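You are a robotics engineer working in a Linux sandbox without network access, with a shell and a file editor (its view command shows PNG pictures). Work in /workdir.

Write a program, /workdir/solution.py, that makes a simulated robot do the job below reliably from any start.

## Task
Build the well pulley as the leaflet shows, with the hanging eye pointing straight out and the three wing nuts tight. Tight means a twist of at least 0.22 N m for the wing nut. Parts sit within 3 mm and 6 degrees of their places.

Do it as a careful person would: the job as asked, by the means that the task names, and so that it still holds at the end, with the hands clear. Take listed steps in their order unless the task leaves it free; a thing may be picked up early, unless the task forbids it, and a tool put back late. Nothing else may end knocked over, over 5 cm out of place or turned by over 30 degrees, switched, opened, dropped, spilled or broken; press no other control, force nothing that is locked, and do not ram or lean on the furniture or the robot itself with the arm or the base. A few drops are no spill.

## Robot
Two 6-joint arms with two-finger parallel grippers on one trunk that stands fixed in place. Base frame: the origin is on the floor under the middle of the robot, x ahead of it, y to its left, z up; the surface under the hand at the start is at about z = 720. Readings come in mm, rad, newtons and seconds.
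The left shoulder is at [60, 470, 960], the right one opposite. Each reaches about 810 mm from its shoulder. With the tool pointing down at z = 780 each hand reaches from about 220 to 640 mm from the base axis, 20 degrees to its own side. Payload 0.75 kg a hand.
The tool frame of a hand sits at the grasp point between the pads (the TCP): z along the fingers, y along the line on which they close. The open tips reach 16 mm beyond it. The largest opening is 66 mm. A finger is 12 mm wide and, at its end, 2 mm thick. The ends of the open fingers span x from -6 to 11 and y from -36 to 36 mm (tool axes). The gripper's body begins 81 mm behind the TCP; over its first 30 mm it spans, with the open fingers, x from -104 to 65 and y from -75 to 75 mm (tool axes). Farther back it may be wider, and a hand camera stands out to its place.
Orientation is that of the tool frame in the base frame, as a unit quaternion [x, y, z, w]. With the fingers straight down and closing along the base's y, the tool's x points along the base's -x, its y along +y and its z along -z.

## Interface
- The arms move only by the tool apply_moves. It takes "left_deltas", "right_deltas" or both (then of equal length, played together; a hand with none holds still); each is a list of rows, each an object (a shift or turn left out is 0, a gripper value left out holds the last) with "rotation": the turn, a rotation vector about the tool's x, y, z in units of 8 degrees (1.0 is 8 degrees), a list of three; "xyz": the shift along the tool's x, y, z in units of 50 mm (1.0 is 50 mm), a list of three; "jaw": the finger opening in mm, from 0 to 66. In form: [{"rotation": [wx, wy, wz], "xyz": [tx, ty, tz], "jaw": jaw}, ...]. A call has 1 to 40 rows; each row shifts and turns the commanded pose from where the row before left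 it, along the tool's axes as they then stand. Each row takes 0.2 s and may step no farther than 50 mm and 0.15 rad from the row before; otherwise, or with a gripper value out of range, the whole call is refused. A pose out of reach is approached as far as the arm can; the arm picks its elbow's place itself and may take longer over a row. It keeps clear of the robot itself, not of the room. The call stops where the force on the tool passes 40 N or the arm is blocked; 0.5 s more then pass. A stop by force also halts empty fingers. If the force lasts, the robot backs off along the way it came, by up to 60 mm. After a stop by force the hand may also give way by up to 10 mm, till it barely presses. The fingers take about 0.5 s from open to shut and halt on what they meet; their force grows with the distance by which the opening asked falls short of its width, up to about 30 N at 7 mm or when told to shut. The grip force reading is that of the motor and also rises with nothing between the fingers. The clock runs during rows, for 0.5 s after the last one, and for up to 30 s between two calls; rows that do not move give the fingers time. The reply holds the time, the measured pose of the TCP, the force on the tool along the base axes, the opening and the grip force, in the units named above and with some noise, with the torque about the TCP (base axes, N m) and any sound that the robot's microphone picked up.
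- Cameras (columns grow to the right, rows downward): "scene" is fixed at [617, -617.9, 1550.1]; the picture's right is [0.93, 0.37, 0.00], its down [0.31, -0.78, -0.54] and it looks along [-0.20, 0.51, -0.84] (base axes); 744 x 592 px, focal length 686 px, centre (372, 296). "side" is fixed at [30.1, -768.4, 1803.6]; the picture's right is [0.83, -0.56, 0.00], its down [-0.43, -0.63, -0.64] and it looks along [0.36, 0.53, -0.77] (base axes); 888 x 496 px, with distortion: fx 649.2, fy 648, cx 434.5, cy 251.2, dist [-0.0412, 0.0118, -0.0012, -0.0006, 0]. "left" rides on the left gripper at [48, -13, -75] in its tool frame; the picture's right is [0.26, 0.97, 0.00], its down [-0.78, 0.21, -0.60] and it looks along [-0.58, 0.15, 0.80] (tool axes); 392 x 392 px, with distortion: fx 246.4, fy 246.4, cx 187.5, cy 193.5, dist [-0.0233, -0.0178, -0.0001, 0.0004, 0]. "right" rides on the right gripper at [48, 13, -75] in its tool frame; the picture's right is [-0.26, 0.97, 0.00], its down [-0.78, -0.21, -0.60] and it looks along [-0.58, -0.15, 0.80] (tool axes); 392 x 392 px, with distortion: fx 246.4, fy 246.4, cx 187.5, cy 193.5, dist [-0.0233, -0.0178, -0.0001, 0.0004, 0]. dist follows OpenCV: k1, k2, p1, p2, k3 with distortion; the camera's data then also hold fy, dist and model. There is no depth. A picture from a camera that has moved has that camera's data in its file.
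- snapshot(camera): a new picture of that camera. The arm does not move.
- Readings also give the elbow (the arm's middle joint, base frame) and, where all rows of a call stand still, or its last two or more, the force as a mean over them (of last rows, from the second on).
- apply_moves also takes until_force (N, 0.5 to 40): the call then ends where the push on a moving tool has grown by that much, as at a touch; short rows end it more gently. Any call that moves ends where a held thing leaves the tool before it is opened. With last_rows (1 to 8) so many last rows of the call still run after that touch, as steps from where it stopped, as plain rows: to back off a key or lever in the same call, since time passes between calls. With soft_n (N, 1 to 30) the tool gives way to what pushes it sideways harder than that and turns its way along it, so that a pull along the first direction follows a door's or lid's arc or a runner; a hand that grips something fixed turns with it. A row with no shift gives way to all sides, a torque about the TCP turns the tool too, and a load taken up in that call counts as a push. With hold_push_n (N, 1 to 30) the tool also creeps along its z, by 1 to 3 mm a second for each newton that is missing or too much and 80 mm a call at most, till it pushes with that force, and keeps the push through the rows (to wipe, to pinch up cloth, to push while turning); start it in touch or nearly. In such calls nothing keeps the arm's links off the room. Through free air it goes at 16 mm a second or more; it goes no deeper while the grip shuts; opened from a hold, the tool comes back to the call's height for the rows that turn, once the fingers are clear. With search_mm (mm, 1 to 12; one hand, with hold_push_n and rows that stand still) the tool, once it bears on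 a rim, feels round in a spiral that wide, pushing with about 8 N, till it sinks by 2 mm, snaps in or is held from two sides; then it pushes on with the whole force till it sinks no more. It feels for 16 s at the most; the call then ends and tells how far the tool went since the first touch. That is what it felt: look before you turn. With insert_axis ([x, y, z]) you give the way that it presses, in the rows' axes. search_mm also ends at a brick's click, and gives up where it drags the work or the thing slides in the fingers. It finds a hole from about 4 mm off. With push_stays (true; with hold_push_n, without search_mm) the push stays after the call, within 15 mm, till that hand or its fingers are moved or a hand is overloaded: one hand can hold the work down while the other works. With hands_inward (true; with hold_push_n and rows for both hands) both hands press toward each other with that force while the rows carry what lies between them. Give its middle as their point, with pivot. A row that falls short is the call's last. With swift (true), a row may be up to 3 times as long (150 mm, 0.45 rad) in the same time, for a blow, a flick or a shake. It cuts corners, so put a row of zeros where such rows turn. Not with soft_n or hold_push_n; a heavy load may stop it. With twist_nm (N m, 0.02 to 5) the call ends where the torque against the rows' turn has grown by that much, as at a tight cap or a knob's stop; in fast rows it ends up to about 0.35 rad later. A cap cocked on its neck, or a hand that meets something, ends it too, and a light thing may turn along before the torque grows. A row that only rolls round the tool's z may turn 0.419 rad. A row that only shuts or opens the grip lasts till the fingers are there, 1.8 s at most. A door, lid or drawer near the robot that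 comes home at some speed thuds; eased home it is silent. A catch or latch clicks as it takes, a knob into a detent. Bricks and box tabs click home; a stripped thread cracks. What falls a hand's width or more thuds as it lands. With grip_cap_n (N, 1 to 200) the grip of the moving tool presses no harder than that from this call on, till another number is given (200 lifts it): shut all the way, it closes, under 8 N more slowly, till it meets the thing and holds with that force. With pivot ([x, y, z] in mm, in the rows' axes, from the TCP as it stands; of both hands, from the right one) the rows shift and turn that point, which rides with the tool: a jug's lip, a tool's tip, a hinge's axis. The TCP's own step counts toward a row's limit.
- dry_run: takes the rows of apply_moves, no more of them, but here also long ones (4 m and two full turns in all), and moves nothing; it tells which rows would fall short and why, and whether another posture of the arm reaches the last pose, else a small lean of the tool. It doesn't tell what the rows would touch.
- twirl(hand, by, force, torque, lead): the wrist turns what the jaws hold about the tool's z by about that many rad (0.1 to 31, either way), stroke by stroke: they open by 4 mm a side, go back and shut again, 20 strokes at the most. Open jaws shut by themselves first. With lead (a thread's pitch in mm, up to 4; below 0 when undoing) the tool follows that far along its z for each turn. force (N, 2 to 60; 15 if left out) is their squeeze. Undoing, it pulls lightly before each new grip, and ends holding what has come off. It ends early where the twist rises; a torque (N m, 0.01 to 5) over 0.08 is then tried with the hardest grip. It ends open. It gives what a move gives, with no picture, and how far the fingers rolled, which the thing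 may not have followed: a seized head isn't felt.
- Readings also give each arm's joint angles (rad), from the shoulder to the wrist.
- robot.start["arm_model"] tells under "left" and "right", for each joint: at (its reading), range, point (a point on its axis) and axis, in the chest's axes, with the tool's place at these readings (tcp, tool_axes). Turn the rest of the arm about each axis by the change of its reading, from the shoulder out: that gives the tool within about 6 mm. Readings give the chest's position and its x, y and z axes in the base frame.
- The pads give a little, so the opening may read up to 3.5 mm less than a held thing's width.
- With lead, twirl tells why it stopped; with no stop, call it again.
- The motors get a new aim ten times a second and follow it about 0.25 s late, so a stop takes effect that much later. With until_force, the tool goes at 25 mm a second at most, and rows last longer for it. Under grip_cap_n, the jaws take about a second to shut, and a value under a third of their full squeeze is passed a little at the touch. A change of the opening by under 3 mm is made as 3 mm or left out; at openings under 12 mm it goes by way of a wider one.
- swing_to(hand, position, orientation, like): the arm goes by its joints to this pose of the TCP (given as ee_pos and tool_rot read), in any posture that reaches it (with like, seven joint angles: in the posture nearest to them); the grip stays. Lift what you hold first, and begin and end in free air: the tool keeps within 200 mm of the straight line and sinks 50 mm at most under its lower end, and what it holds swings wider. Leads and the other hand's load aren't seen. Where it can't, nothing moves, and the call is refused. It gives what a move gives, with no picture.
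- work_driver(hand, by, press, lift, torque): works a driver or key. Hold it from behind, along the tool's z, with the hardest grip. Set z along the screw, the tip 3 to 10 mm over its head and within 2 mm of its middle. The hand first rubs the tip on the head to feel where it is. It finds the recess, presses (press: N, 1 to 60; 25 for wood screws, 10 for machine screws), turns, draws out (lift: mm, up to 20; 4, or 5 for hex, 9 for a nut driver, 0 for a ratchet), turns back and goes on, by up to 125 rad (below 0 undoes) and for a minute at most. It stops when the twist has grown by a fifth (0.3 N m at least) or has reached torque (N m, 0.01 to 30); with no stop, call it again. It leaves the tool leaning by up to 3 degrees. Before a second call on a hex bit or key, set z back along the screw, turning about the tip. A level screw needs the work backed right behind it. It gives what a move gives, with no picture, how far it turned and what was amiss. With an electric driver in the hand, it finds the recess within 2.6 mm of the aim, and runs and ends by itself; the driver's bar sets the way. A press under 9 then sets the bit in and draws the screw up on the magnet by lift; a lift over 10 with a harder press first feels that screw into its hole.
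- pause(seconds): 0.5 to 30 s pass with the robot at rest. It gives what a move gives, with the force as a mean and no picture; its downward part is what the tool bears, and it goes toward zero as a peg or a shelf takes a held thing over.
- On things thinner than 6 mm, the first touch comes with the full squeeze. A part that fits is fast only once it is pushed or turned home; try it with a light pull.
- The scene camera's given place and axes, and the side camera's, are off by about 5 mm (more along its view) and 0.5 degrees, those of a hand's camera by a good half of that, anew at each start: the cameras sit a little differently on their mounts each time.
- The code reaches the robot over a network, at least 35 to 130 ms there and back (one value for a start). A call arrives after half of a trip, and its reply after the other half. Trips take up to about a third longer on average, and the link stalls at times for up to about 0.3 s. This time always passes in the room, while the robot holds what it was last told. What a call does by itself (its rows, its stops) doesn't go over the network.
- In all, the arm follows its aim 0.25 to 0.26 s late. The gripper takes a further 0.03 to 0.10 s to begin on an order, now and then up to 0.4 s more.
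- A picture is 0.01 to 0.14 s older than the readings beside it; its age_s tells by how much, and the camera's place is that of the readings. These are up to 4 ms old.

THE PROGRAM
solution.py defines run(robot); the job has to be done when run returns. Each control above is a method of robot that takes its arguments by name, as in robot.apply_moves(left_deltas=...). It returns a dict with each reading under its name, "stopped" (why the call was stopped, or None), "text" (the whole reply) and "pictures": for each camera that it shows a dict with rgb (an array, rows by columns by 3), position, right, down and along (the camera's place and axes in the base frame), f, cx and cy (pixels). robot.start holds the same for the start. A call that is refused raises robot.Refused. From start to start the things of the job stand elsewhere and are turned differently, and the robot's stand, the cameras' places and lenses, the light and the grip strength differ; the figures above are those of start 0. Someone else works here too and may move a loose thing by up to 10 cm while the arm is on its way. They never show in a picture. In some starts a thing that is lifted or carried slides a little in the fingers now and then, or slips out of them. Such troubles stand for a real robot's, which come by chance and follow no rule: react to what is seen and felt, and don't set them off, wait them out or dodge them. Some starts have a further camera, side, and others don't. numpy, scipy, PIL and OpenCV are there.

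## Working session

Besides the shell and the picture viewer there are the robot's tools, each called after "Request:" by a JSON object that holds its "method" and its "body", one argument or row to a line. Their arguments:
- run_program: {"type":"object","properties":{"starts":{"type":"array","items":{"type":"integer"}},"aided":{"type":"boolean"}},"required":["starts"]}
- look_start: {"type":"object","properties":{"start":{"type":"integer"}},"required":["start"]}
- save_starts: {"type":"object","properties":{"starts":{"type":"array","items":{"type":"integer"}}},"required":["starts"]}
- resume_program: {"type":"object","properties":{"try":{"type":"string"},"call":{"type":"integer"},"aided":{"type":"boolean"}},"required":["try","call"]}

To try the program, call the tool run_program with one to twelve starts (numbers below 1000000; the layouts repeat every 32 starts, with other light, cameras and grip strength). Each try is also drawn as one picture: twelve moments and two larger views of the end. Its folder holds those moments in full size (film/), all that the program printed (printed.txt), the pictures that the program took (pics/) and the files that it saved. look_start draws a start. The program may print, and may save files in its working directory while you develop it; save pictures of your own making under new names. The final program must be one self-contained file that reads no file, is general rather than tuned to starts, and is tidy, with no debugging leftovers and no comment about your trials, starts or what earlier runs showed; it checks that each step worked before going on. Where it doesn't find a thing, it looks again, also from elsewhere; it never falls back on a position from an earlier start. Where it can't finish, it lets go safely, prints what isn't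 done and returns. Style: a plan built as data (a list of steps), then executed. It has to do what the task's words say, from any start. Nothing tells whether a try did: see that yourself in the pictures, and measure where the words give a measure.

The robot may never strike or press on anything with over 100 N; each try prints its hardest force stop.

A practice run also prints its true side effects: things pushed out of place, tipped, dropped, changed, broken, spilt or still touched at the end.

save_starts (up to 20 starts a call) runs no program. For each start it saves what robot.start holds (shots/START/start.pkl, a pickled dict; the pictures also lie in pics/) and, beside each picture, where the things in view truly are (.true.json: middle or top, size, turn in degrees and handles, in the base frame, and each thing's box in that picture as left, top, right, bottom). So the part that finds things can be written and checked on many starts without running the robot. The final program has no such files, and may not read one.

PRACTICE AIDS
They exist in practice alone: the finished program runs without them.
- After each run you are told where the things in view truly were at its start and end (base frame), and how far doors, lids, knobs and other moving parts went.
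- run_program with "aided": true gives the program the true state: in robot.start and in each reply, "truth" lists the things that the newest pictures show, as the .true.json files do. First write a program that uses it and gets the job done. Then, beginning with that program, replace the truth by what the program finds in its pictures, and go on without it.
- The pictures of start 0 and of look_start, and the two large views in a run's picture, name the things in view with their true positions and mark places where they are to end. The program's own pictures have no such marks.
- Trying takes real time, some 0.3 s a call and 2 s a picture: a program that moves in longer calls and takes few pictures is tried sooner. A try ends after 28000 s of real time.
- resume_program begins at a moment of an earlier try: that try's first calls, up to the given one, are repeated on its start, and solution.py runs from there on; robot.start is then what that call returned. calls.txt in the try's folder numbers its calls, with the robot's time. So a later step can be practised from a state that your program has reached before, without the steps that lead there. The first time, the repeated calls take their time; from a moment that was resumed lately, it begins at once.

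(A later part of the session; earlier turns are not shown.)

View /workdir/tmp/a.png

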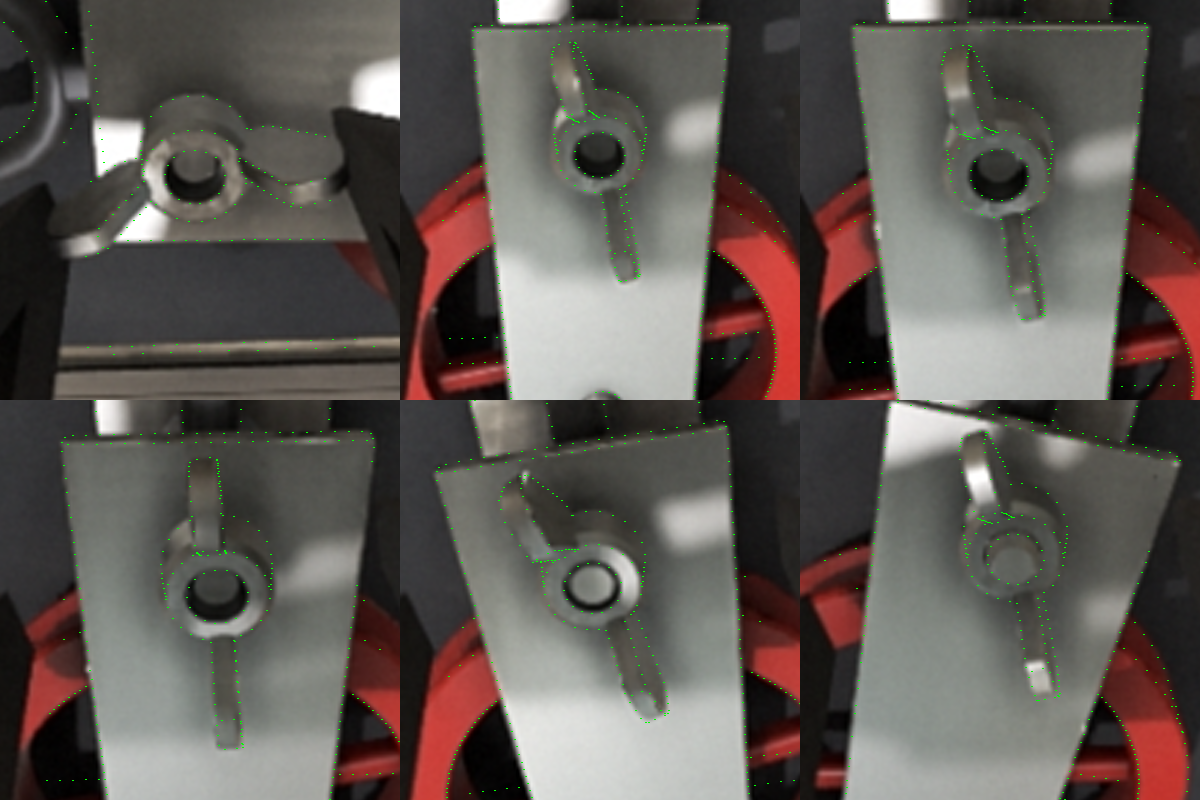

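```bash
cd /workdir; ls; wc -l src/* dev/* exp/*; cat src/p1_geometry.py
```

```text
dev
exp
pics
runs
shots
solution.py
src
start0
tmp
truth_all.txt
   297 src/p1_geometry.py
   126 src/p2_arm.py
   350 src/p3_vision.py
   188 src/p4_motion.py
   199 src/p5_planning.py
   194 src/p7_actions.py
    15 dev/an1.py
     7 dev/build.py
    38 dev/cal1.py
    78 dev/fit0.py
   100 dev/harness.py
    16 dev/joints.py
    30 dev/kin.py
    31 dev/lib.py
     8 dev/mk.sh
    26 dev/ortho0.py
    11 dev/ramp.py
     8 dev/rv.py
    54 dev/shapefit.py
     8 dev/sub.py
    21 dev/t1.py
    92 dev/vis0.py
    24 exp/e1.py
    15 exp/e2.py
    23 exp/e3.py
    23 exp/e4.py
    12 exp/e5.py
    14 exp/e6.py
    12 exp/e7.py
    28 exp/e8.py
    43 exp/e9.py
  2091 total
"""Builds the well pulley with two arms.

The hand cameras fit the outlines of known shapes. One Kalman filter holds the places of all things and the
errors of both arms, so that every picture also calibrates the arm that took it. Lengths are in mm, angles in rad.
"""
import os

os.environ.setdefault("OPENBLAS_NUM_THREADS", "1")

from dataclasses import dataclass

import cv2
import numpy as np
from scipy.spatial import ConvexHull, cKDTree

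cv2.setNumThreads(1)

# ---------------------------------------------------------------------------------------------------- geometry

DEG = np.pi / 180
X, Y, Z = np.eye(3)
TABLE = 720.0
norm = np.linalg.norm


def vec(*values):
    return np.array(values, float)


def unit(v):
    return v / np.maximum(norm(v, axis=-1, keepdims=True), 1e-12)


def cross(a, b):
    return a[..., [1, 2, 0]] * b[..., [2, 0, 1]] - a[..., [2, 0, 1]] * b[..., [1, 2, 0]]


def skew(v):
    return np.array([[0, -v[2], v[1]], [v[2], 0, -v[0]], [-v[1], v[0], 0]])


def rot(v):
    """The rotation matrix of a rotation vector."""
    return cv2.Rodrigues(np.array(v, float))[0]


def rotvec(R):
    """The rotation vector of a rotation matrix."""
    w = vec(R[2, 1] - R[1, 2], R[0, 2] - R[2, 0], R[1, 0] - R[0, 1]) / 2
    sine, cosine = norm(w), (np.trace(R) - 1) / 2
    if sine < 1e-4:
        return w if cosine > 0 else cv2.Rodrigues(R)[0].ravel()
    return w * np.arctan2(sine, cosine) / sine


def wrap(angle, period=2 * np.pi):
    return (angle + period / 2) % period - period / 2


def heading(v):
    return np.arctan2(v[1], v[0])


def level(angle):
    return vec(np.cos(angle), np.sin(angle), 0)


def between(a, b):
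    return np.arctan2(norm(cross(a, b)), a @ b)


def swing(a, b):
    """The shortest rotation that takes direction a to direction b."""
    axis = cross(a, b)
    if norm(axis) < 1e-9:
        axis = cross(a, X if abs(a[0]) < 0.9 else Y)
    return rot(unit(axis) * between(a, b))


def quaternion_matrix(quat):
    x, y, z, w = unit(vec(*quat))
    return np.eye(3) + 2 * w * skew((x, y, z)) + 2 * skew((x, y, z)) @ skew((x, y, z))


@dataclass(frozen=True)
class Pose:
    """A frame, or a stack of frames."""
    p: np.ndarray
    R: np.ndarray

    def __matmul__(self, other):
        return Pose(self.p + (self.R @ other.p[..., None])[..., 0], self.R @ other.R)

    def __getitem__(self, index):
        return Pose(self.p[index], self.R[index])

    def inv(self):
        return Pose(-self.R.T @ self.p, self.R.T)

    def out(self, points):
        """Points of this frame in the outer frame."""
        return points @ self.R.T + self.p

    def into(self, points):
        return (points - self.p) @ self.R

    def shifted(self, by):
        return Pose(self.p + by, self.R)

    def turned(self, R, about=None):
        about = self.p if about is None else about
        return Pose(about + R @ (self.p - about), R @ self.R)

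    def nudged(self, twist):
        return Pose(self.p + twist[:3], rot(twist[3:]) @ self.R)

    def toward(self, other, share):
        return Pose(self.p + (other.p - self.p) * share, rot(rotvec(other.R @ self.R.T) * share) @ self.R)

    @property
    def axis(self):
        return self.R[..., 2]

    @property
    def yaw(self):
        return heading(self.R[:, 0])

    @property
    def tilt(self):
        return between(self.axis, Z)


def flat(p, yaw=0.0):
    return Pose(vec(*p), rot(Z * yaw))


def stack(poses):
    return Pose(np.array([pose.p for pose in poses]), np.array([pose.R for pose in poses]))


def box(size, centre):
    return vec(*centre) + np.array([(i, j, k) for i in (-1, 1) for j in (-1, 1) for k in (-1, 1)]) * vec(*size) / 2


def lathe(profile, at=(0, 0), sides=24):
    """The corners of a solid of revolution with this (radius, height) profile."""
    a = np.arange(sides) * 2 * np.pi / sides
    grow = 2 / (1 + np.cos(np.pi / sides))
    return np.vstack([np.c_[at[0] + grow * r * np.cos(a), at[1] + grow * r * np.sin(a), np.full(sides, z)]
                      for r, z in profile])


def rod(a, b, radius, sides=8):
    a, b = vec(*a), vec(*b)
    return Pose(a, swing(Z, unit(b - a))).out(lathe([(radius, 0), (radius, norm(b - a))], sides=sides))


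def circle(centre, radius, step=1.5):
    """Points and tangents along a level circle."""
    a = np.linspace(0, 2 * np.pi, max(14, int(2 * np.pi * radius / step)), endpoint=False)
    return (vec(*centre) + radius * np.c_[np.cos(a), np.sin(a), 0 * a], np.c_[-np.sin(a), np.cos(a), 0 * a])


def line(a, b, step=1.5):
    a, b = vec(*a), vec(*b)
    n = max(1, int(norm(b - a) / step))
    return a + np.outer((np.arange(n) + 0.5) / n, b - a), np.tile(unit(b - a), (n, 1))


class Shape:
    """A rigid shape: convex solids, round holes (centre, radius, facing) and round wires (curve, radius).

    `fillers` are further solids that hide and collide but have no outline of their own; `hollows` are solids
    that have an outline but hide nothing.
    """

    def __init__(self, solids, holes=(), wires=(), fillers=(), hollows=(), step=1.5):
        self.corners = np.vstack([*solids, *fillers, *hollows])
        self.centre = (self.corners.max(0) + self.corners.min(0)) / 2
        self.radius = norm(self.corners - self.centre, axis=1).max()
        self.solids = [*solids, *fillers]
        planes = [np.unique(ConvexHull(solid).equations.round(4), axis=0) for solid in self.solids]
        self.planes = np.vstack(planes)
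        self.first_plane = np.cumsum([0] + [len(p) for p in planes[:-1]])
        rows = [row for solid in (*solids, *hollows) for row in self._edges(solid, step)]
        for centre, radius, facing in holes:
            points, tangents = circle(centre, radius, min(step, 1.5))
            rows += [(p, t, Z * facing, Z * 0, 2 * np.pi * radius / len(points)) for p, t in zip(points, tangents)]
        self.points, self.tangents, self.face_a, self.face_b, self.lengths = map(np.array, zip(*rows))
        self.rim = ~self.face_b.any(1)
        self.crease = (self.face_a * self.face_b).sum(1) < 0.6
        self.wires = wires
        cloud = np.vstack([self.corners, *([row[0] for row in self._edges(solid, 2 * step)] for solid in self.solids)])
        self.cloud = cloud[np.unique(np.rint(cloud / min(2 * step, 5)), axis=0, return_index=True)[1]]

    @staticmethod
    def _edges(solid, step):
        hull = ConvexHull(solid)
        for i, triangle in enumerate(hull.simplices):
            for k, j in enumerate(hull.neighbors[i]):
                a, b = hull.equations[i, :3], hull.equations[j, :3]
                if j > i and a @ b < 0.99999:
                    ends = solid[np.delete(triangle, k)]
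                    points, tangents = line(*ends, step)
                    yield from ((p, t, a, b, norm(ends[1] - ends[0]) / len(points)) for p, t in zip(points, tangents))

    def distance(self, points):
        """About how far points lie outside the shape; below zero inside."""
        heights = points @ self.planes[:, :3].T + self.planes[:, 3]
        return np.maximum.reduceat(heights, self.first_plane, axis=1).min(1)

    def hides(self, points, eye, grow=-0.15):
        """Which points the shape hides from an eye."""
        hidden = np.zeros(len(points), bool)
        way = eye - points
        along = np.clip(((self.centre - points) * way).sum(1) / (way * way).sum(1), 0, 1)
        near = norm(points + way * along[:, None] - self.centre, axis=1) < self.radius + max(grow, 0)
        if near.any():
            heights = points[near] @ self.planes[:, :3].T + self.planes[:, 3] - grow
            slopes = way[near] @ self.planes[:, :3].T
            meets = -heights / np.where(slopes == 0, 1e-9, slopes)
            enters = np.maximum.reduceat(np.where(slopes < 0, meets, 0), self.first_plane, axis=1)
            leaves = np.minimum.reduceat(np.where(slopes >= 0, meets, 1), self.first_plane, axis=1)
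            hidden[near] = (np.maximum(enters, 0) < np.minimum(leaves, 1)).any(1)
        return hidden

    def outline(self, eye):
        """The edges that an eye sees: points, tangents, outward directions (zero on creases) and lengths."""
        sight = eye - self.points
        a, b = (sight * self.face_a).sum(1) > 0, (sight * self.face_b).sum(1) > 0
        i = np.flatnonzero(np.where(self.rim, a, (a != b) | (a & self.crease)))
        outward = (self.face_a[i] + self.face_b[i]) * ((a != b) & ~self.rim)[i, None]
        parts = [(self.points[i], self.tangents[i], outward, self.lengths[i])]
        for (points, tangents), radius in self.wires:
            side = unit(cross(tangents, eye - points))
            lengths = np.full(len(points), norm(points[1] - points[0]))
            parts += [(points + s * radius * side, tangents, s * side, lengths) for s in (-1, 1)]
        parts = [np.concatenate(column) for column in zip(*parts)]
        seen = ~self.hides(parts[0], eye, -0.4 if self.wires else -0.15)
        return [column[seen] for column in parts]


# ------------------------------------------------------------------------------------------------------- the kit

PITCH = 75.0          # from stud to stud
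STUD_TOP = 55.0       # heights over the foot of the studded strap
PLATE = 4.0
EYE_REACH = 43.3      # from the axis of the eye's tube to the middle of its ring
WING = [(6.0, 2.0), (11.0, 2.0), (19.7, 10.9), (19.9, 17.2), (17.5, 19.9), (12.3, 19.9), (6.3, 9.0)]


def tube(radius, length, bore):
    return Shape([lathe([(radius, 0), (radius, length)])], [((0, 0, length), bore, 1), ((0, 0, 0), bore, -1)])


def ring_of_rods(centre, radius, thickness, count):
    corners = [vec(*centre) + radius * level(a) for a in np.linspace(0, 2 * np.pi, count + 1)]
    return [rod(a, b, thickness, 6) for a, b in zip(corners, corners[1:])]


def wheel_shape():
    ends = np.linspace(0, 2 * np.pi, 17)
    rim = [np.array([r * level(a) + Z * z for r in (45.9, 56) for a in pair for z in (4, 22)])
           for pair in zip(ends, ends[1:])]
    spokes = [(level(a) * 16 + Z * 13, level(a) * 44 + Z * 13) for a in (np.arange(4) + 0.5) * np.pi / 2]
    holes = [((0, 0, 13 + facing * half), r, facing) for facing in (1, -1) for r, half in ((8.2, 13), (45, 9.1))]
    return Shape([lathe([(15, 0), (15, 26)])], holes, [(line(a, b, 3), 3.3) for a, b in spokes],
                 rim + [rod(a, b, 3.1, 6) for a, b in spokes], [lathe([(56, 4), (56, 22.2)], sides=48)], step=3)


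def peg(x, y, radius, top):
    return lathe([(radius, 9), (radius, top)], (x, y), 10)


SHAPES = {
    "mat": Shape([box((270, 160, 5), (0, 0, 2.5))], step=6),
    "parts board": Shape([box((180, 210, 9), (0, 0, 4.5))], step=5, fillers=[
        *(peg(x, -72, 3, 15) for x in (-58, 0, 58)), peg(-58, -5, 3.2, 25), peg(-58, 65, 3.2, 25), peg(0, 65, 3.2, 25),
        *(solid for x in (0, 58) for solid in (box((9, 36, 8), (x, -5, 13)), peg(x, -5, 3.2, 20.5)))]),
    "wheel board": Shape([box((220, 210, 9), (0, 0, 4.5))], step=5, fillers=[
        peg(45, 0, 5, 19), *(box((56, 8, 8), (-70, y, 13)) for y in (-50, 50))]),
    "leaflet": Shape([np.array([(x, y, z) for x in (-210, 210) for y, z in ((0, 0), (96, 265), (193, 0))])], step=8),
    "studded strap": Shape([box((180, 44, PLATE), (0, 0, PLATE / 2))] + [
        lathe([(4, PLATE), (4, STUD_TOP - 1.3), (3.1, STUD_TOP)], (x, 0), 16) for x in (-PITCH, 0, PITCH)], step=2),
    "drilled strap": Shape([box((180, 44, PLATE), (0, 0, PLATE / 2))], [
        ((x, 0, z), 5, facing) for x in (-PITCH, 0, PITCH) for z, facing in ((PLATE, 1), (0, -1))], step=2),
    "washer": tube(14, 4, 4.6),
    "bush": tube(7.9, 27, 4.6),
    "sleeve": tube(8, 35, 4.8),
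    "wheel": wheel_shape(),
    "eye": Shape([lathe([(10.4, 0), (10.4, 35)])], [((0, 0, 35), 4.8, 1), ((0, 0, 0), 4.8, -1)],
                 [(circle((EYE_REACH, 0, 17.5), 18, 2.5), 3.8), (line((11, 0, 17.5), (21, 0, 17.5), 2), 4.8)],
                 ring_of_rods((EYE_REACH, 0, 17.5), 18, 3.3, 12) + [rod((9, 0, 17.5), (24, 0, 17.5), 4.5)]),
    "nut": Shape([lathe([(8, 0), (7, 9)])] + [
        np.array([(s * x, y, z) for x, z in WING for y in (-1.6, 1.6)]) for s in (-1, 1)],
        [((0, 0, 9), 4.1, 1), ((0, 0, 0), 4.1, -1)]),
}
```

```bash
cd /workdir; cat src/p2_arm.py src/p3_vision.py
```

```text
# ------------------------------------------------------------------------------------------------------ the arms

DOWN = np.diag([-1.0, 1.0, -1.0])


def hand_axes(yaw, tilt=0.0, lean=0.0):
    """Fingers down with the camera looking along yaw; tilt lifts the tips that way, lean lifts them to the left."""
    return rot(Z * yaw) @ rot(-Y * tilt) @ rot(X * lean) @ DOWN


def finger_solids(side):
    """One finger of the shut gripper in tool axes."""
    blade = [(-1.5, 0, 16), (8, 0, 16), (-1.5, 2, 16), (8, 2, 16), (-17, 0, -52), (22, 0, -52),
             (-17, 22, -52), (22, 22, -52)]
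    root = box((42, 34, 38), (3, 17, -62))
    return [np.array(blade, float) * (1, side, 1), root * (1, side, 1)]


FINGERS = {side: Shape(finger_solids(side)) for side in (-1, 1)}
BODY = Shape([box((56, 150, 32), (0, 0, -96)), box((50, 70, 45), (40, 0, -103)), box((90, 56, 55), (-60, 0, -122)),
              rod((0, 0, -110), (0, 0, -235), 42)], step=8)


class Arm:
    """The geometry of one arm. Joints: waist, shoulder, elbow, forearm roll, wrist pitch, wrist roll."""

    LOW = vec(-2.6, -0.9, 0.26, -2.9, 0.25, -2.98)
    HIGH = vec(2.6, 1.39, 2.7, 2.9, 2.12, 2.98)
    # How far each error of the arm is expected to lie from zero.
    SPREAD = np.r_[vec(0.8, 0.5, 0.6, 2.2, 1.5, 3.0) * DEG,      # joint offsets
                   vec(0.3, 0.3, 0.3) * DEG,                      # sag of shoulder, elbow and wrist
                   1.5, 1.5, 1.0, vec(0.15, 0.15) * DEG,          # place and lean of the base
                   1.0, 1.0,                                      # lengths of the links
                   vec(0.4, 0.4, 0.4), vec(0.1, 0.1, 0.1) * DEG,  # what is left, which changes as the arm moves
                   vec(2, 2, 2), vec(0.3, 0.3, 0.3) * DEG]        # the camera on its mount
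    REST, MOUNT = slice(16, 22), slice(22, 28)

    def __init__(self, start, name):
        model = start["arm_model"][name]
        points = np.array(model["point"])
        self.name = name
        self.shoulder = vec(*start["chest position"]) + points[1] @ np.array(start["chest axes"])
        self.upper, self.fore = norm(points[3] - points[1]), norm(points[5] - points[3])
        self.palm = norm(model["tcp"] - points[5])
        self.mount = self.read(start).inv() @ camera_pose(start["pictures"][name])
        self.errors = np.zeros(len(self.SPREAD))

    def read(self, reply):
        return Pose(vec(*reply[f"{self.name}_ee_pos"]), quaternion_matrix(reply[f"{self.name}_tool_rot"]))

    def chain(self, q):
        """The tool's pose, and a point on and the direction of each joint's axis."""
        waist = rot(Z * q[0])
        upper, fore = waist @ rot(Y * q[1]), waist @ rot(Y * (q[1] + q[2]))
        pitched = fore @ rot(Z * q[3]) @ rot(Y * q[4])
        elbow = self.shoulder + self.upper * upper[:, 2]
        wrist = elbow + self.fore * fore[:, 2]
        tool = Pose(wrist + self.palm * pitched[:, 2], pitched @ rot(Z * q[5]))
        return (tool, np.array([self.shoulder, self.shoulder, elbow, wrist, wrist, wrist]),
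                np.array([Z, waist[:, 1], waist[:, 1], fore[:, 2], pitched[:, 1], pitched[:, 2]]))

    def forward(self, q):
        return self.chain(q)[0]

    def inverse(self, tool):
        """The joints that the readings would show at this pose; out of reach, the elbow comes out straight."""
        x, y, z = np.moveaxis(tool.p - self.palm * tool.axis - self.shoulder, -1, 0)
        cosine = (x * x + y * y + z * z - self.upper ** 2 - self.fore ** 2) / (2 * self.upper * self.fore)
        waist, elbow = np.arctan2(y, x), np.arccos(np.clip(cosine, -1, 1))
        shoulder = (np.arctan2(np.hypot(x, y), z)
                    - np.arctan2(self.fore * np.sin(elbow), self.upper + self.fore * np.cos(elbow)))
        side = np.stack([-np.sin(waist), np.cos(waist), 0 * x], -1)
        fore = np.sin(shoulder + elbow)[..., None] * cross(side, Z) + np.cos(shoulder + elbow)[..., None] * Z
        W = np.stack([cross(side, fore), side, fore], -2) @ tool.R
        return np.stack([waist, shoulder, elbow, np.arctan2(W[..., 1, 2], W[..., 0, 2]),
                         np.arccos(np.clip(W[..., 2, 2], -1, 1)), np.arctan2(W[..., 2, 1], -W[..., 2, 0])], -1)

    @staticmethod
    def load(q):
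        """Gravity's torque on shoulder, elbow and wrist, as shares of the greatest."""
        wrist = np.sin(q[1] + q[2]) * np.cos(q[4]) + np.cos(q[1] + q[2]) * np.sin(q[4]) * np.cos(q[3])
        elbow = 0.8 * np.sin(q[1] + q[2]) + 0.2 * wrist
        return vec(0.6 * np.sin(q[1]) + 0.4 * elbow, elbow, wrist)

    def offsets(self, q):
        offsets = self.errors[:6].copy()
        offsets[[1, 2, 4]] += self.errors[6:9] * self.load(q)
        return offsets

    def true(self, q, twists=False):
        """Where the tool truly is at these readings; with twists, also how that changes with each error."""
        tool, points, axes = self.chain(q + self.offsets(q))
        joints = np.vstack([cross(axes, tool.p - points).T, axes.T])
        small = np.zeros((6, 13))
        small[:3, :3] = np.eye(3)
        small[:, 3:5] = np.vstack([-skew(tool.p - self.shoulder), np.eye(3)])[:, :2]
        small[:3, 5], small[:3, 6] = unit(points[2] - points[1]), axes[3]
        small[:, 7:] = np.eye(6)
        tool = tool.nudged(small @ self.errors[9:22])
        return (tool, np.hstack([joints, joints[:, [1, 2, 4]] * self.load(q), small])) if twists else tool

    def true_mount(self):
        return self.mount.nudged(self.errors[self.MOUNT])

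    def solve(self, tool):
        """The readings at which the tool truly has this pose."""
        aim = tool
        for _ in range(3):
            q = self.inverse(aim)
            q = q - self.offsets(q)
            aim = tool @ self.true(q).inv() @ aim if q[2] > 0.1 else aim
        return q

    def reaches(self, q):
        return bool(np.all(q >= self.LOW) and np.all(q <= self.HIGH))

    def strain(self, tools):
        """How awkward each pose of a stack is for the arm; infinite where it has no room left to correct itself."""
        q = self.inverse(tools) - self.errors[:6]
        within = ((q > self.LOW + vec(0, 0, 0.13, 0.3, 0.07, 0.12)) & (q < self.HIGH - vec(0, 0.02, 0.1, 0.3, 0.1, 0.12)))
        over = np.maximum(0, np.stack([1.5 * (0.7 - q[..., 2]), 2.5 * (0.55 - q[..., 4]), 2 * (q[..., 4] - 1.8),
                                       0.6 * (np.abs(q[..., 3]) - 1.3), 0.3 * (np.abs(q[..., 5]) - 1.6)]))
        tilts = np.arccos(np.clip(-tools.axis[..., 2], -1, 1))
        return np.where(within.all(-1), (tilts / (45 * DEG)) ** 2 + over.sum(0), np.inf)


# ------------------------------------------------------------------------------------------------------ pictures

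BINS = 8


def camera_pose(picture):
    u, _, v = np.linalg.svd(np.array([picture["right"], picture["down"], picture["along"]], float).T)
    return Pose(vec(*picture["position"]), u @ v)


def sample(image, pixels, how=cv2.INTER_LINEAR):
    """The image's values at a rows x columns x 2 array of pixel positions; zero outside."""
    return cv2.remap(image, pixels.astype(np.float32), None, how)


class View:
    """A picture, with the state of the arms when it was taken."""

    def __init__(self, name, picture, joints, jaws):
        self.name, self.joints, self.jaws = name, joints, jaws
        self.pose = camera_pose(picture)
        self.f = vec(picture["f"], picture.get("fy", picture["f"]))
        self.middle = vec(picture["cx"], picture["cy"]) - 0.5
        self.dist = vec(*picture.get("dist", np.zeros(5)))
        self.rgb = np.asarray(picture["rgb"])[..., :3]
        smooth = cv2.GaussianBlur(self.rgb.astype(np.float32), (0, 0), 0.8)
        logs = np.log(smooth + 14)
        # Lightness, warmth and redness; the last two hardly change in a shadow.
        self.colour = np.dstack([np.sqrt(smooth.mean(2) + 12) / 8, 1.2 * (logs[..., 0] - logs[..., 2]),
                                 1.2 * (logs[..., 0] - logs[..., 1])])
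        self.free = np.zeros(self.rgb.shape[:2], np.uint8)
        self.free[2:-2, 2:-2] = 1
        self._ridges = None

    def pixels(self, points):
        local = self.pose.into(points)
        xy = local[..., :2] / np.maximum(local[..., 2:], 1e-2)
        r2 = np.minimum((xy * xy).sum(-1, keepdims=True), 1.6)
        k1, k2, p1, p2, k3 = self.dist
        slant = 2 * (xy @ vec(p2, p1))[..., None]
        return self.f * (xy * (1 + r2 * (k1 + r2 * (k2 + r2 * k3)) + slant) + r2 * vec(p2, p1)) + self.middle

    def gradients(self, points):
        """How column and row change with the place of each point: n x 2 x 3."""
        local = self.pose.into(points)
        g = np.zeros((len(points), 2, 3))
        g[:, 0, 0] = g[:, 1, 1] = 1
        g[:, :, 2] = -local[:, :2] / local[:, 2:]
        return (g * self.f[:, None] / local[:, 2, None, None]) @ self.pose.R.T

    def shows(self, points):
        """Which points lie in the picture, and not behind the hand's own fingers."""
        u = np.rint(np.clip(self.pixels(points), 0, vec(*self.free.shape[::-1]) - 1)).astype(int)
        return (self.free[u[..., 1], u[..., 0]] > 0) & (self.pose.into(points)[..., 2] > 20)

    def ridges(self):
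        """How strong an edge of each direction is at each pixel, from 0 to 1."""
        if self._ridges is None:
            gx, gy = (cv2.Sobel(self.colour, -1, *order, scale=1 / 8) for order in ((1, 0), (0, 1)))
            xx, xy, yy = (gx * gx).sum(2), (gx * gy).sum(2), (gy * gy).sum(2)
            total = xx + yy + 1e-9
            strength = np.clip((np.sqrt(total) - 0.012) / 0.05, 0, 1)
            self._ridges = np.array([
                strength * ((xx * c * c + 2 * xy * c * s + yy * s * s) / total) ** 3
                for c, s, _ in map(level, np.arange(BINS) * np.pi / BINS)], np.float32)
        return self._ridges

    def edge_support(self, pixels, normals):
        """The strength of an edge with each normal at pixel positions (... x n x 2)."""
        height, width = self.free.shape
        bins = np.rint(np.arctan2(normals[:, 1], normals[:, 0]) * BINS / np.pi).astype(int) % BINS
        column = np.clip(pixels[..., 0] + 0.5, 0, width - 1).astype(int)
        row = np.clip(pixels[..., 1] + 0.5, 0, height - 1).astype(int)
        return self.ridges()[bins, row, column]

    def nearest_edges(self, pixels, normals, reach):
        """How far along each normal the nearest clear edge lies, how clear it is, and its step in lightness."""
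        steps = np.arange(-reach - 1, reach + 1.01, 0.5)
        grid = pixels[:, None] + steps[:, None] * normals[:, None]
        sideways = (normals[:, ::-1] * (-1, 1))[:, None]
        profile = sum(sample(self.colour, grid + k * sideways) for k in (-1, 0, 1)) / 3
        slopes = profile[:, 2:] - profile[:, :-2]
        size, steps = norm(slopes, axis=2), steps[1:-1]
        inner = size[:, 1:-1]
        peaks = (inner > size[:, 2:]) & (inner >= size[:, :-2]) & (sample(self.free, grid[:, 2:-2], 0) > 0)
        scores = peaks * np.sqrt(np.minimum(inner, 0.15)) * np.exp(-0.5 * (steps[1:-1] / (0.8 * reach)) ** 2)
        i, j = np.arange(len(pixels)), scores.argmax(1) + 1
        before, at, after = size[i, j - 1], size[i, j], size[i, j + 1]
        offsets = steps[j] + np.clip(0.25 * (before - after) / np.minimum(before - 2 * at + after, -1e-9), -0.5, 0.5)
        return offsets, np.clip((at - 0.015) / 0.05, 0, 1) * (scores.max(1) > 0), slopes[i, j, 0]


@dataclass
class Edges:
    """The outline of one thing in one picture."""
    points: np.ndarray
    pixels: np.ndarray
    normals: np.ndarray
    gradients: np.ndarray
    outer: np.ndarray
    weights: np.ndarray


def edges_in(view, shape, pose, hiders=()):
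    """The edges of a shape that a view should show; hiders are (shape, pose) pairs that may be in the way."""
    points, tangents, outward, lengths = shape.outline(pose.into(view.pose.p))
    points = pose.out(points)
    keep = view.shows(points)
    for other, where in hiders:
        if keep.any():
            keep[keep] = ~other.hides(where.into(points[keep]), where.into(view.pose.p), 0.6)
    points = points[keep]
    gradients = view.gradients(points)
    along = np.einsum("nij,nj->ni", gradients, tangents[keep] @ pose.R.T)
    normals = unit(along)[:, ::-1] * (-1, 1)
    side = np.einsum("ni,nij,nj->n", normals, gradients, outward[keep] @ pose.R.T)
    normals[side < 0] *= -1
    return Edges(points, view.pixels(points), normals, gradients, side != 0, norm(along, axis=1) * lengths[keep])


# --------------------------------------------------------------------------------------------------- the tracker

class Thing:
    """Something in the room. Its pose is kept in the axes of its holder: a hand, another thing or none."""

    def __init__(self, kind, slot):
        self.kind, self.shape, self.slot = kind, SHAPES[kind], slot
        self.pose = None
        self.holder = None
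        self.support = 0.0     # the share of its outline that the last pictures bore out
        self.shown = 0.0       # the length of that outline in pixels


def twist_about_origin(centre):
    """Turns a shift and a turn about a centre into the same motion about the origin."""
    return np.block([[np.eye(3), skew(centre)], [np.zeros((3, 3)), np.eye(3)]])


class Tracker:
    """An iterated Kalman filter over the errors of the arms and the poses of the things."""

    CORRELATION = 25.0     # edge pixels that count as one measurement
    EDGE_NOISE = 0.4

    def __init__(self, arms, kinds):
        self.arms = arms
        width = len(Arm.SPREAD)
        self.arm_slots = {name: slice(i * width, (i + 1) * width) for i, name in enumerate(arms)}
        # Blur makes light areas look larger, by an amount of each camera's own.
        self.glow_slots = {name: 2 * width + i for i, name in enumerate(arms)}
        self.glow = dict.fromkeys(arms, 0.0)
        first = 2 * width + 2
        self.things = [Thing(kind, slice(first + 6 * i, first + 6 * i + 6)) for i, kind in enumerate(kinds)]
        self.cov = np.diag(np.r_[Arm.SPREAD, Arm.SPREAD, 0.4, 0.4, np.ones(6 * len(kinds))] ** 2)

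    def known(self):
        return [thing for thing in self.things if thing.pose is not None]

    def pose_of(self, thing, joints):
        holder = thing.holder
        if holder is None:
            return thing.pose
        return (holder.true(joints[holder.name]) if isinstance(holder, Arm) else self.pose_of(holder, joints)) @ thing.pose

    def put(self, thing, pose, spread, holder=None):
        """Starts a thing's estimate afresh; spread holds the doubts in its three shifts and three turns."""
        thing.pose, thing.holder = pose, holder
        self.cov[thing.slot, :] = self.cov[:, thing.slot] = 0
        self.cov[thing.slot, thing.slot] = np.diag(vec(*spread) ** 2)

    def doubt(self, thing, spread):
        self.cov[thing.slot, thing.slot] += np.diag(vec(*spread) ** 2)

    def arm_moved(self, name, travel):
        """What was learnt about the arm's error at one place fades with the way that it has gone (mm)."""
        keep = np.exp(-travel / 80)
        first = self.arm_slots[name].start
        rest = slice(first + Arm.REST.start, first + Arm.REST.stop)
        self.arms[name].errors[Arm.REST] *= keep
        self.cov[rest, :] *= keep
        self.cov[:, rest] *= keep
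        self.cov[rest, rest] += np.diag(Arm.SPREAD[Arm.REST] ** 2) * (1 - keep * keep)

    def _tool_twists(self, name, q):
        tool, columns = self.arms[name].true(q, twists=True)
        twists = np.zeros((6, len(self.cov)))
        first = self.arm_slots[name].start
        twists[:, first:first + columns.shape[1]] = twist_about_origin(tool.p) @ columns
        return tool, twists

    def aim(self, view):
        """Puts a hand's view where its camera truly is; returns how that changes with the filter's state."""
        tool, twists = self._tool_twists(view.name, view.joints[view.name])
        view.pose = tool @ self.arms[view.name].true_mount()
        last = self.arm_slots[view.name].stop
        twists[:, last - 6:last] = twist_about_origin(view.pose.p) @ np.kron(np.eye(2), tool.R)
        return twists

    def _thing_twists(self, thing, joints):
        holder = thing.holder
        if holder is None:
            frame, twists = flat(Z * 0), np.zeros((6, len(self.cov)))
        elif isinstance(holder, Arm):
            frame, twists = self._tool_twists(holder.name, joints[holder.name])
        else:
            frame, twists = self._thing_twists(holder, joints)
        pose = frame @ thing.pose
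        twists[:, thing.slot] = twist_about_origin(pose.out(thing.shape.centre)) @ np.kron(np.eye(2), frame.R)
        return pose, twists

    def _apply(self, change):
        for name, arm in self.arms.items():
            arm.errors += change[self.arm_slots[name]]
            self.glow[name] += change[self.glow_slots[name]]
        for thing in self.known():
            twist = change[thing.slot]
            thing.pose = thing.pose.turned(rot(twist[3:]), thing.pose.out(thing.shape.centre)).shifted(twist[:3])

    def fingers(self, name, view):
        tool = self.arms[name].true(view.joints[name])
        return [(shape, tool.shifted(tool.R[:, 1] * side * view.jaws[name] / 2)) for side, shape in FINGERS.items()]

    def mask_fingers(self, view):
        self.aim(view)
        covered = np.zeros_like(view.free)
        for shape, pose in self.fingers(view.name, view):
            for solid in shape.solids:
                points = np.linspace(solid[:, None], solid[None], 9).reshape(-1, 3)
                points = pose.out(points)
                points = points[view.pose.into(points)[:, 2] > 4]
                if len(points):
                    outline = cv2.convexHull(np.clip(view.pixels(points), -3000, 3000).astype(np.int32))
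                    cv2.fillConvexPoly(covered, outline, 1)
        dark = cv2.morphologyEx((view.colour[..., 0] < 1.05).astype(np.uint8), cv2.MORPH_OPEN, np.ones((3, 3)))
        covered |= cv2.dilate(covered, np.ones((11, 11))) & dark
        view.free &= 1 - cv2.dilate(covered, np.ones((5, 5)))

    def hiders(self, view, but=None):
        pairs = [(thing.shape, self.pose_of(thing, view.joints)) for thing in self.known() if thing is not but]
        return pairs + [pair for name in self.arms if name != view.name for pair in self.fingers(name, view)]

    def _outlines(self, views, things):
        """For each view and thing: the edges, and how they move with the filter's state."""
        found = []
        for view in views:
            camera = self.aim(view)
            hiders = self.hiders(view)
            own = {id(thing): i for i, thing in enumerate(self.known())}
            for thing in things:
                pose, twists = self._thing_twists(thing, view.joints)
                centre = view.pose.into(pose.out(thing.shape.centre))
                if norm(centre) - thing.shape.radius > 380 or centre[2] + thing.shape.radius < 0.6 * norm(centre):
                    continue
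                others = [pair for i, pair in enumerate(hiders) if i != own[id(thing)]]
                edges = edges_in(view, thing.shape, pose, others)
                if edges.weights.sum() > 25:
                    found.append((view, thing, edges, twists - camera))
        return found

    @staticmethod
    def _pixel_twists(edges):
        """How each edge point moves in the picture with a motion about the origin: n x 2 x 6."""
        return np.concatenate([edges.gradients, cross(edges.points[:, None], edges.gradients)], axis=2)

    def _search(self, outlines):
        """The change of state that lays the outlines best on edges, along the three most doubtful directions."""
        values, vectors = np.linalg.eigh(self.cov)
        root = vectors * np.sqrt(np.maximum(values, 0))
        picked = [np.arange(len(edges.points))[::1 + len(edges.points) // 90] for _, _, edges, _ in outlines]
        moves = [self._pixel_twists(edges)[i] @ (twists @ root) for (_, _, edges, twists), i in zip(outlines, picked)]
        across = np.vstack([np.einsum("ni,nik->nk", edges.normals[i], move)
                            for (_, _, edges, _), i, move in zip(outlines, picked, moves)])
        _, sizes, directions = np.linalg.svd(across / np.sqrt(len(across)), full_matrices=False)
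        if sizes[0] < 0.9:
            return np.zeros(len(root)), sizes[0]
        counts = np.clip(np.ceil(sizes[:3] * 2.8 / 1.2), 0, (16, 14, 6)).astype(int)
        grid = np.stack(np.meshgrid(*[np.linspace(-2.8, 2.8, 2 * n + 1) * (n > 0) for n in counts]), -1).reshape(-1, 3)
        grid = grid[norm(grid, axis=1) < 3.3]
        scores = np.zeros(len(grid))
        for (view, _, edges, _), i, move in zip(outlines, picked, moves):
            pixels = edges.pixels[i] + np.einsum("nik,gk->gni", move @ directions[:3].T, grid)
            scores += view.edge_support(pixels, edges.normals[i]).mean(1) * np.sqrt(edges.weights.sum())
        best = grid[np.argmax(scores * np.exp(-0.01 * (grid ** 2).sum(1)))]
        return root @ (best @ directions[:3]), sizes[0]

    def _measure(self, outlines, reach):
        """The measured offsets of the outlines' points, with their weights and how they depend on the state."""
        rows = []
        for view, thing, edges, twists in outlines:
            offsets, clarity, lighter = view.nearest_edges(edges.pixels, edges.normals, reach)
            weights = edges.weights / self.CORRELATION / self.EDGE_NOISE ** 2
            pairs = cKDTree(edges.pixels).query_pairs(3.5, output_type="ndarray")
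            apart = np.abs(((edges.pixels[pairs[:, 0]] - edges.pixels[pairs[:, 1]]) * edges.normals[pairs[:, 0]]).sum(1))
            weights[np.unique(pairs[apart > 1.2])] *= 0.25
            glow = -np.clip(lighter / 0.12, -1, 1)
            columns = np.c_[np.einsum("ni,nik->nk", edges.normals, self._pixel_twists(edges)), glow]
            states = np.vstack([twists, np.eye(1, len(self.cov), self.glow_slots[view.name])])
            rows.append((thing, offsets - glow * self.glow[view.name], clarity, weights, columns, states, edges))
        return rows

    def update(self, views, things=None):
        """Fits things (all known ones, unless named) to pictures. One that the pictures don't bear out is left."""
        things = self.known() if things is None else list(things)
        for thing in things:
            thing.support = thing.shown = 0.0
        while things:
            saved = ([arm.errors.copy() for arm in self.arms.values()], dict(self.glow),
                     [thing.pose for thing in self.things])
            cov = self._fit(views, things)
            doubted = [thing for thing in things if thing.shown > 0 and thing.support < 0.3]
            if not doubted:
                self.cov = cov
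                break
            for arm, errors in zip(self.arms.values(), saved[0]):
                arm.errors = errors
            self.glow = saved[1]
            for thing, pose in zip(self.things, saved[2]):
                thing.pose = pose
            things = [thing for thing in things if thing not in doubted]
        for view in views:
            self.aim(view)

    def _fit(self, views, things):
        outlines = self._outlines(views, things)
        if not outlines:
            return self.cov
        total, doubt = self._search(outlines)
        self._apply(total)
        for reach in [8, 6] * bool(doubt > 6) + [5, 4] * bool(doubt > 2) + [3, 2, 2]:
            rows = self._measure(self._outlines(views, things), reach)
            change = np.zeros(len(total))
            for _ in range(4):
                information, pull = np.zeros_like(self.cov), np.zeros(len(total))
                for _, offsets, clarity, weights, columns, states, _ in rows:
                    misfit = (offsets - columns @ (states @ change)) / (0.4 * reach)
                    weighted = columns.T * (weights * clarity / (1 + misfit ** 2) ** 2 * (2 / reach) ** 2)
                    information += states.T @ (weighted @ columns) @ states
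                    pull += states.T @ (weighted @ offsets)
                cov = np.linalg.solve(np.eye(len(total)) + self.cov @ information, self.cov)
                change = cov @ (pull + information @ total) - total
            self._apply(change)
            total = total + change
        for thing in things:
            fits = [(edges.weights, clarity * (np.abs(offsets - columns @ (states @ change)) < 1.2))
                    for owner, offsets, clarity, _, columns, states, edges in rows if owner is thing]
            thing.shown = sum(lengths.sum() for lengths, _ in fits)
            thing.support = sum(lengths @ good for lengths, good in fits) / max(thing.shown, 1)
        return (cov + cov.T) / 2
```

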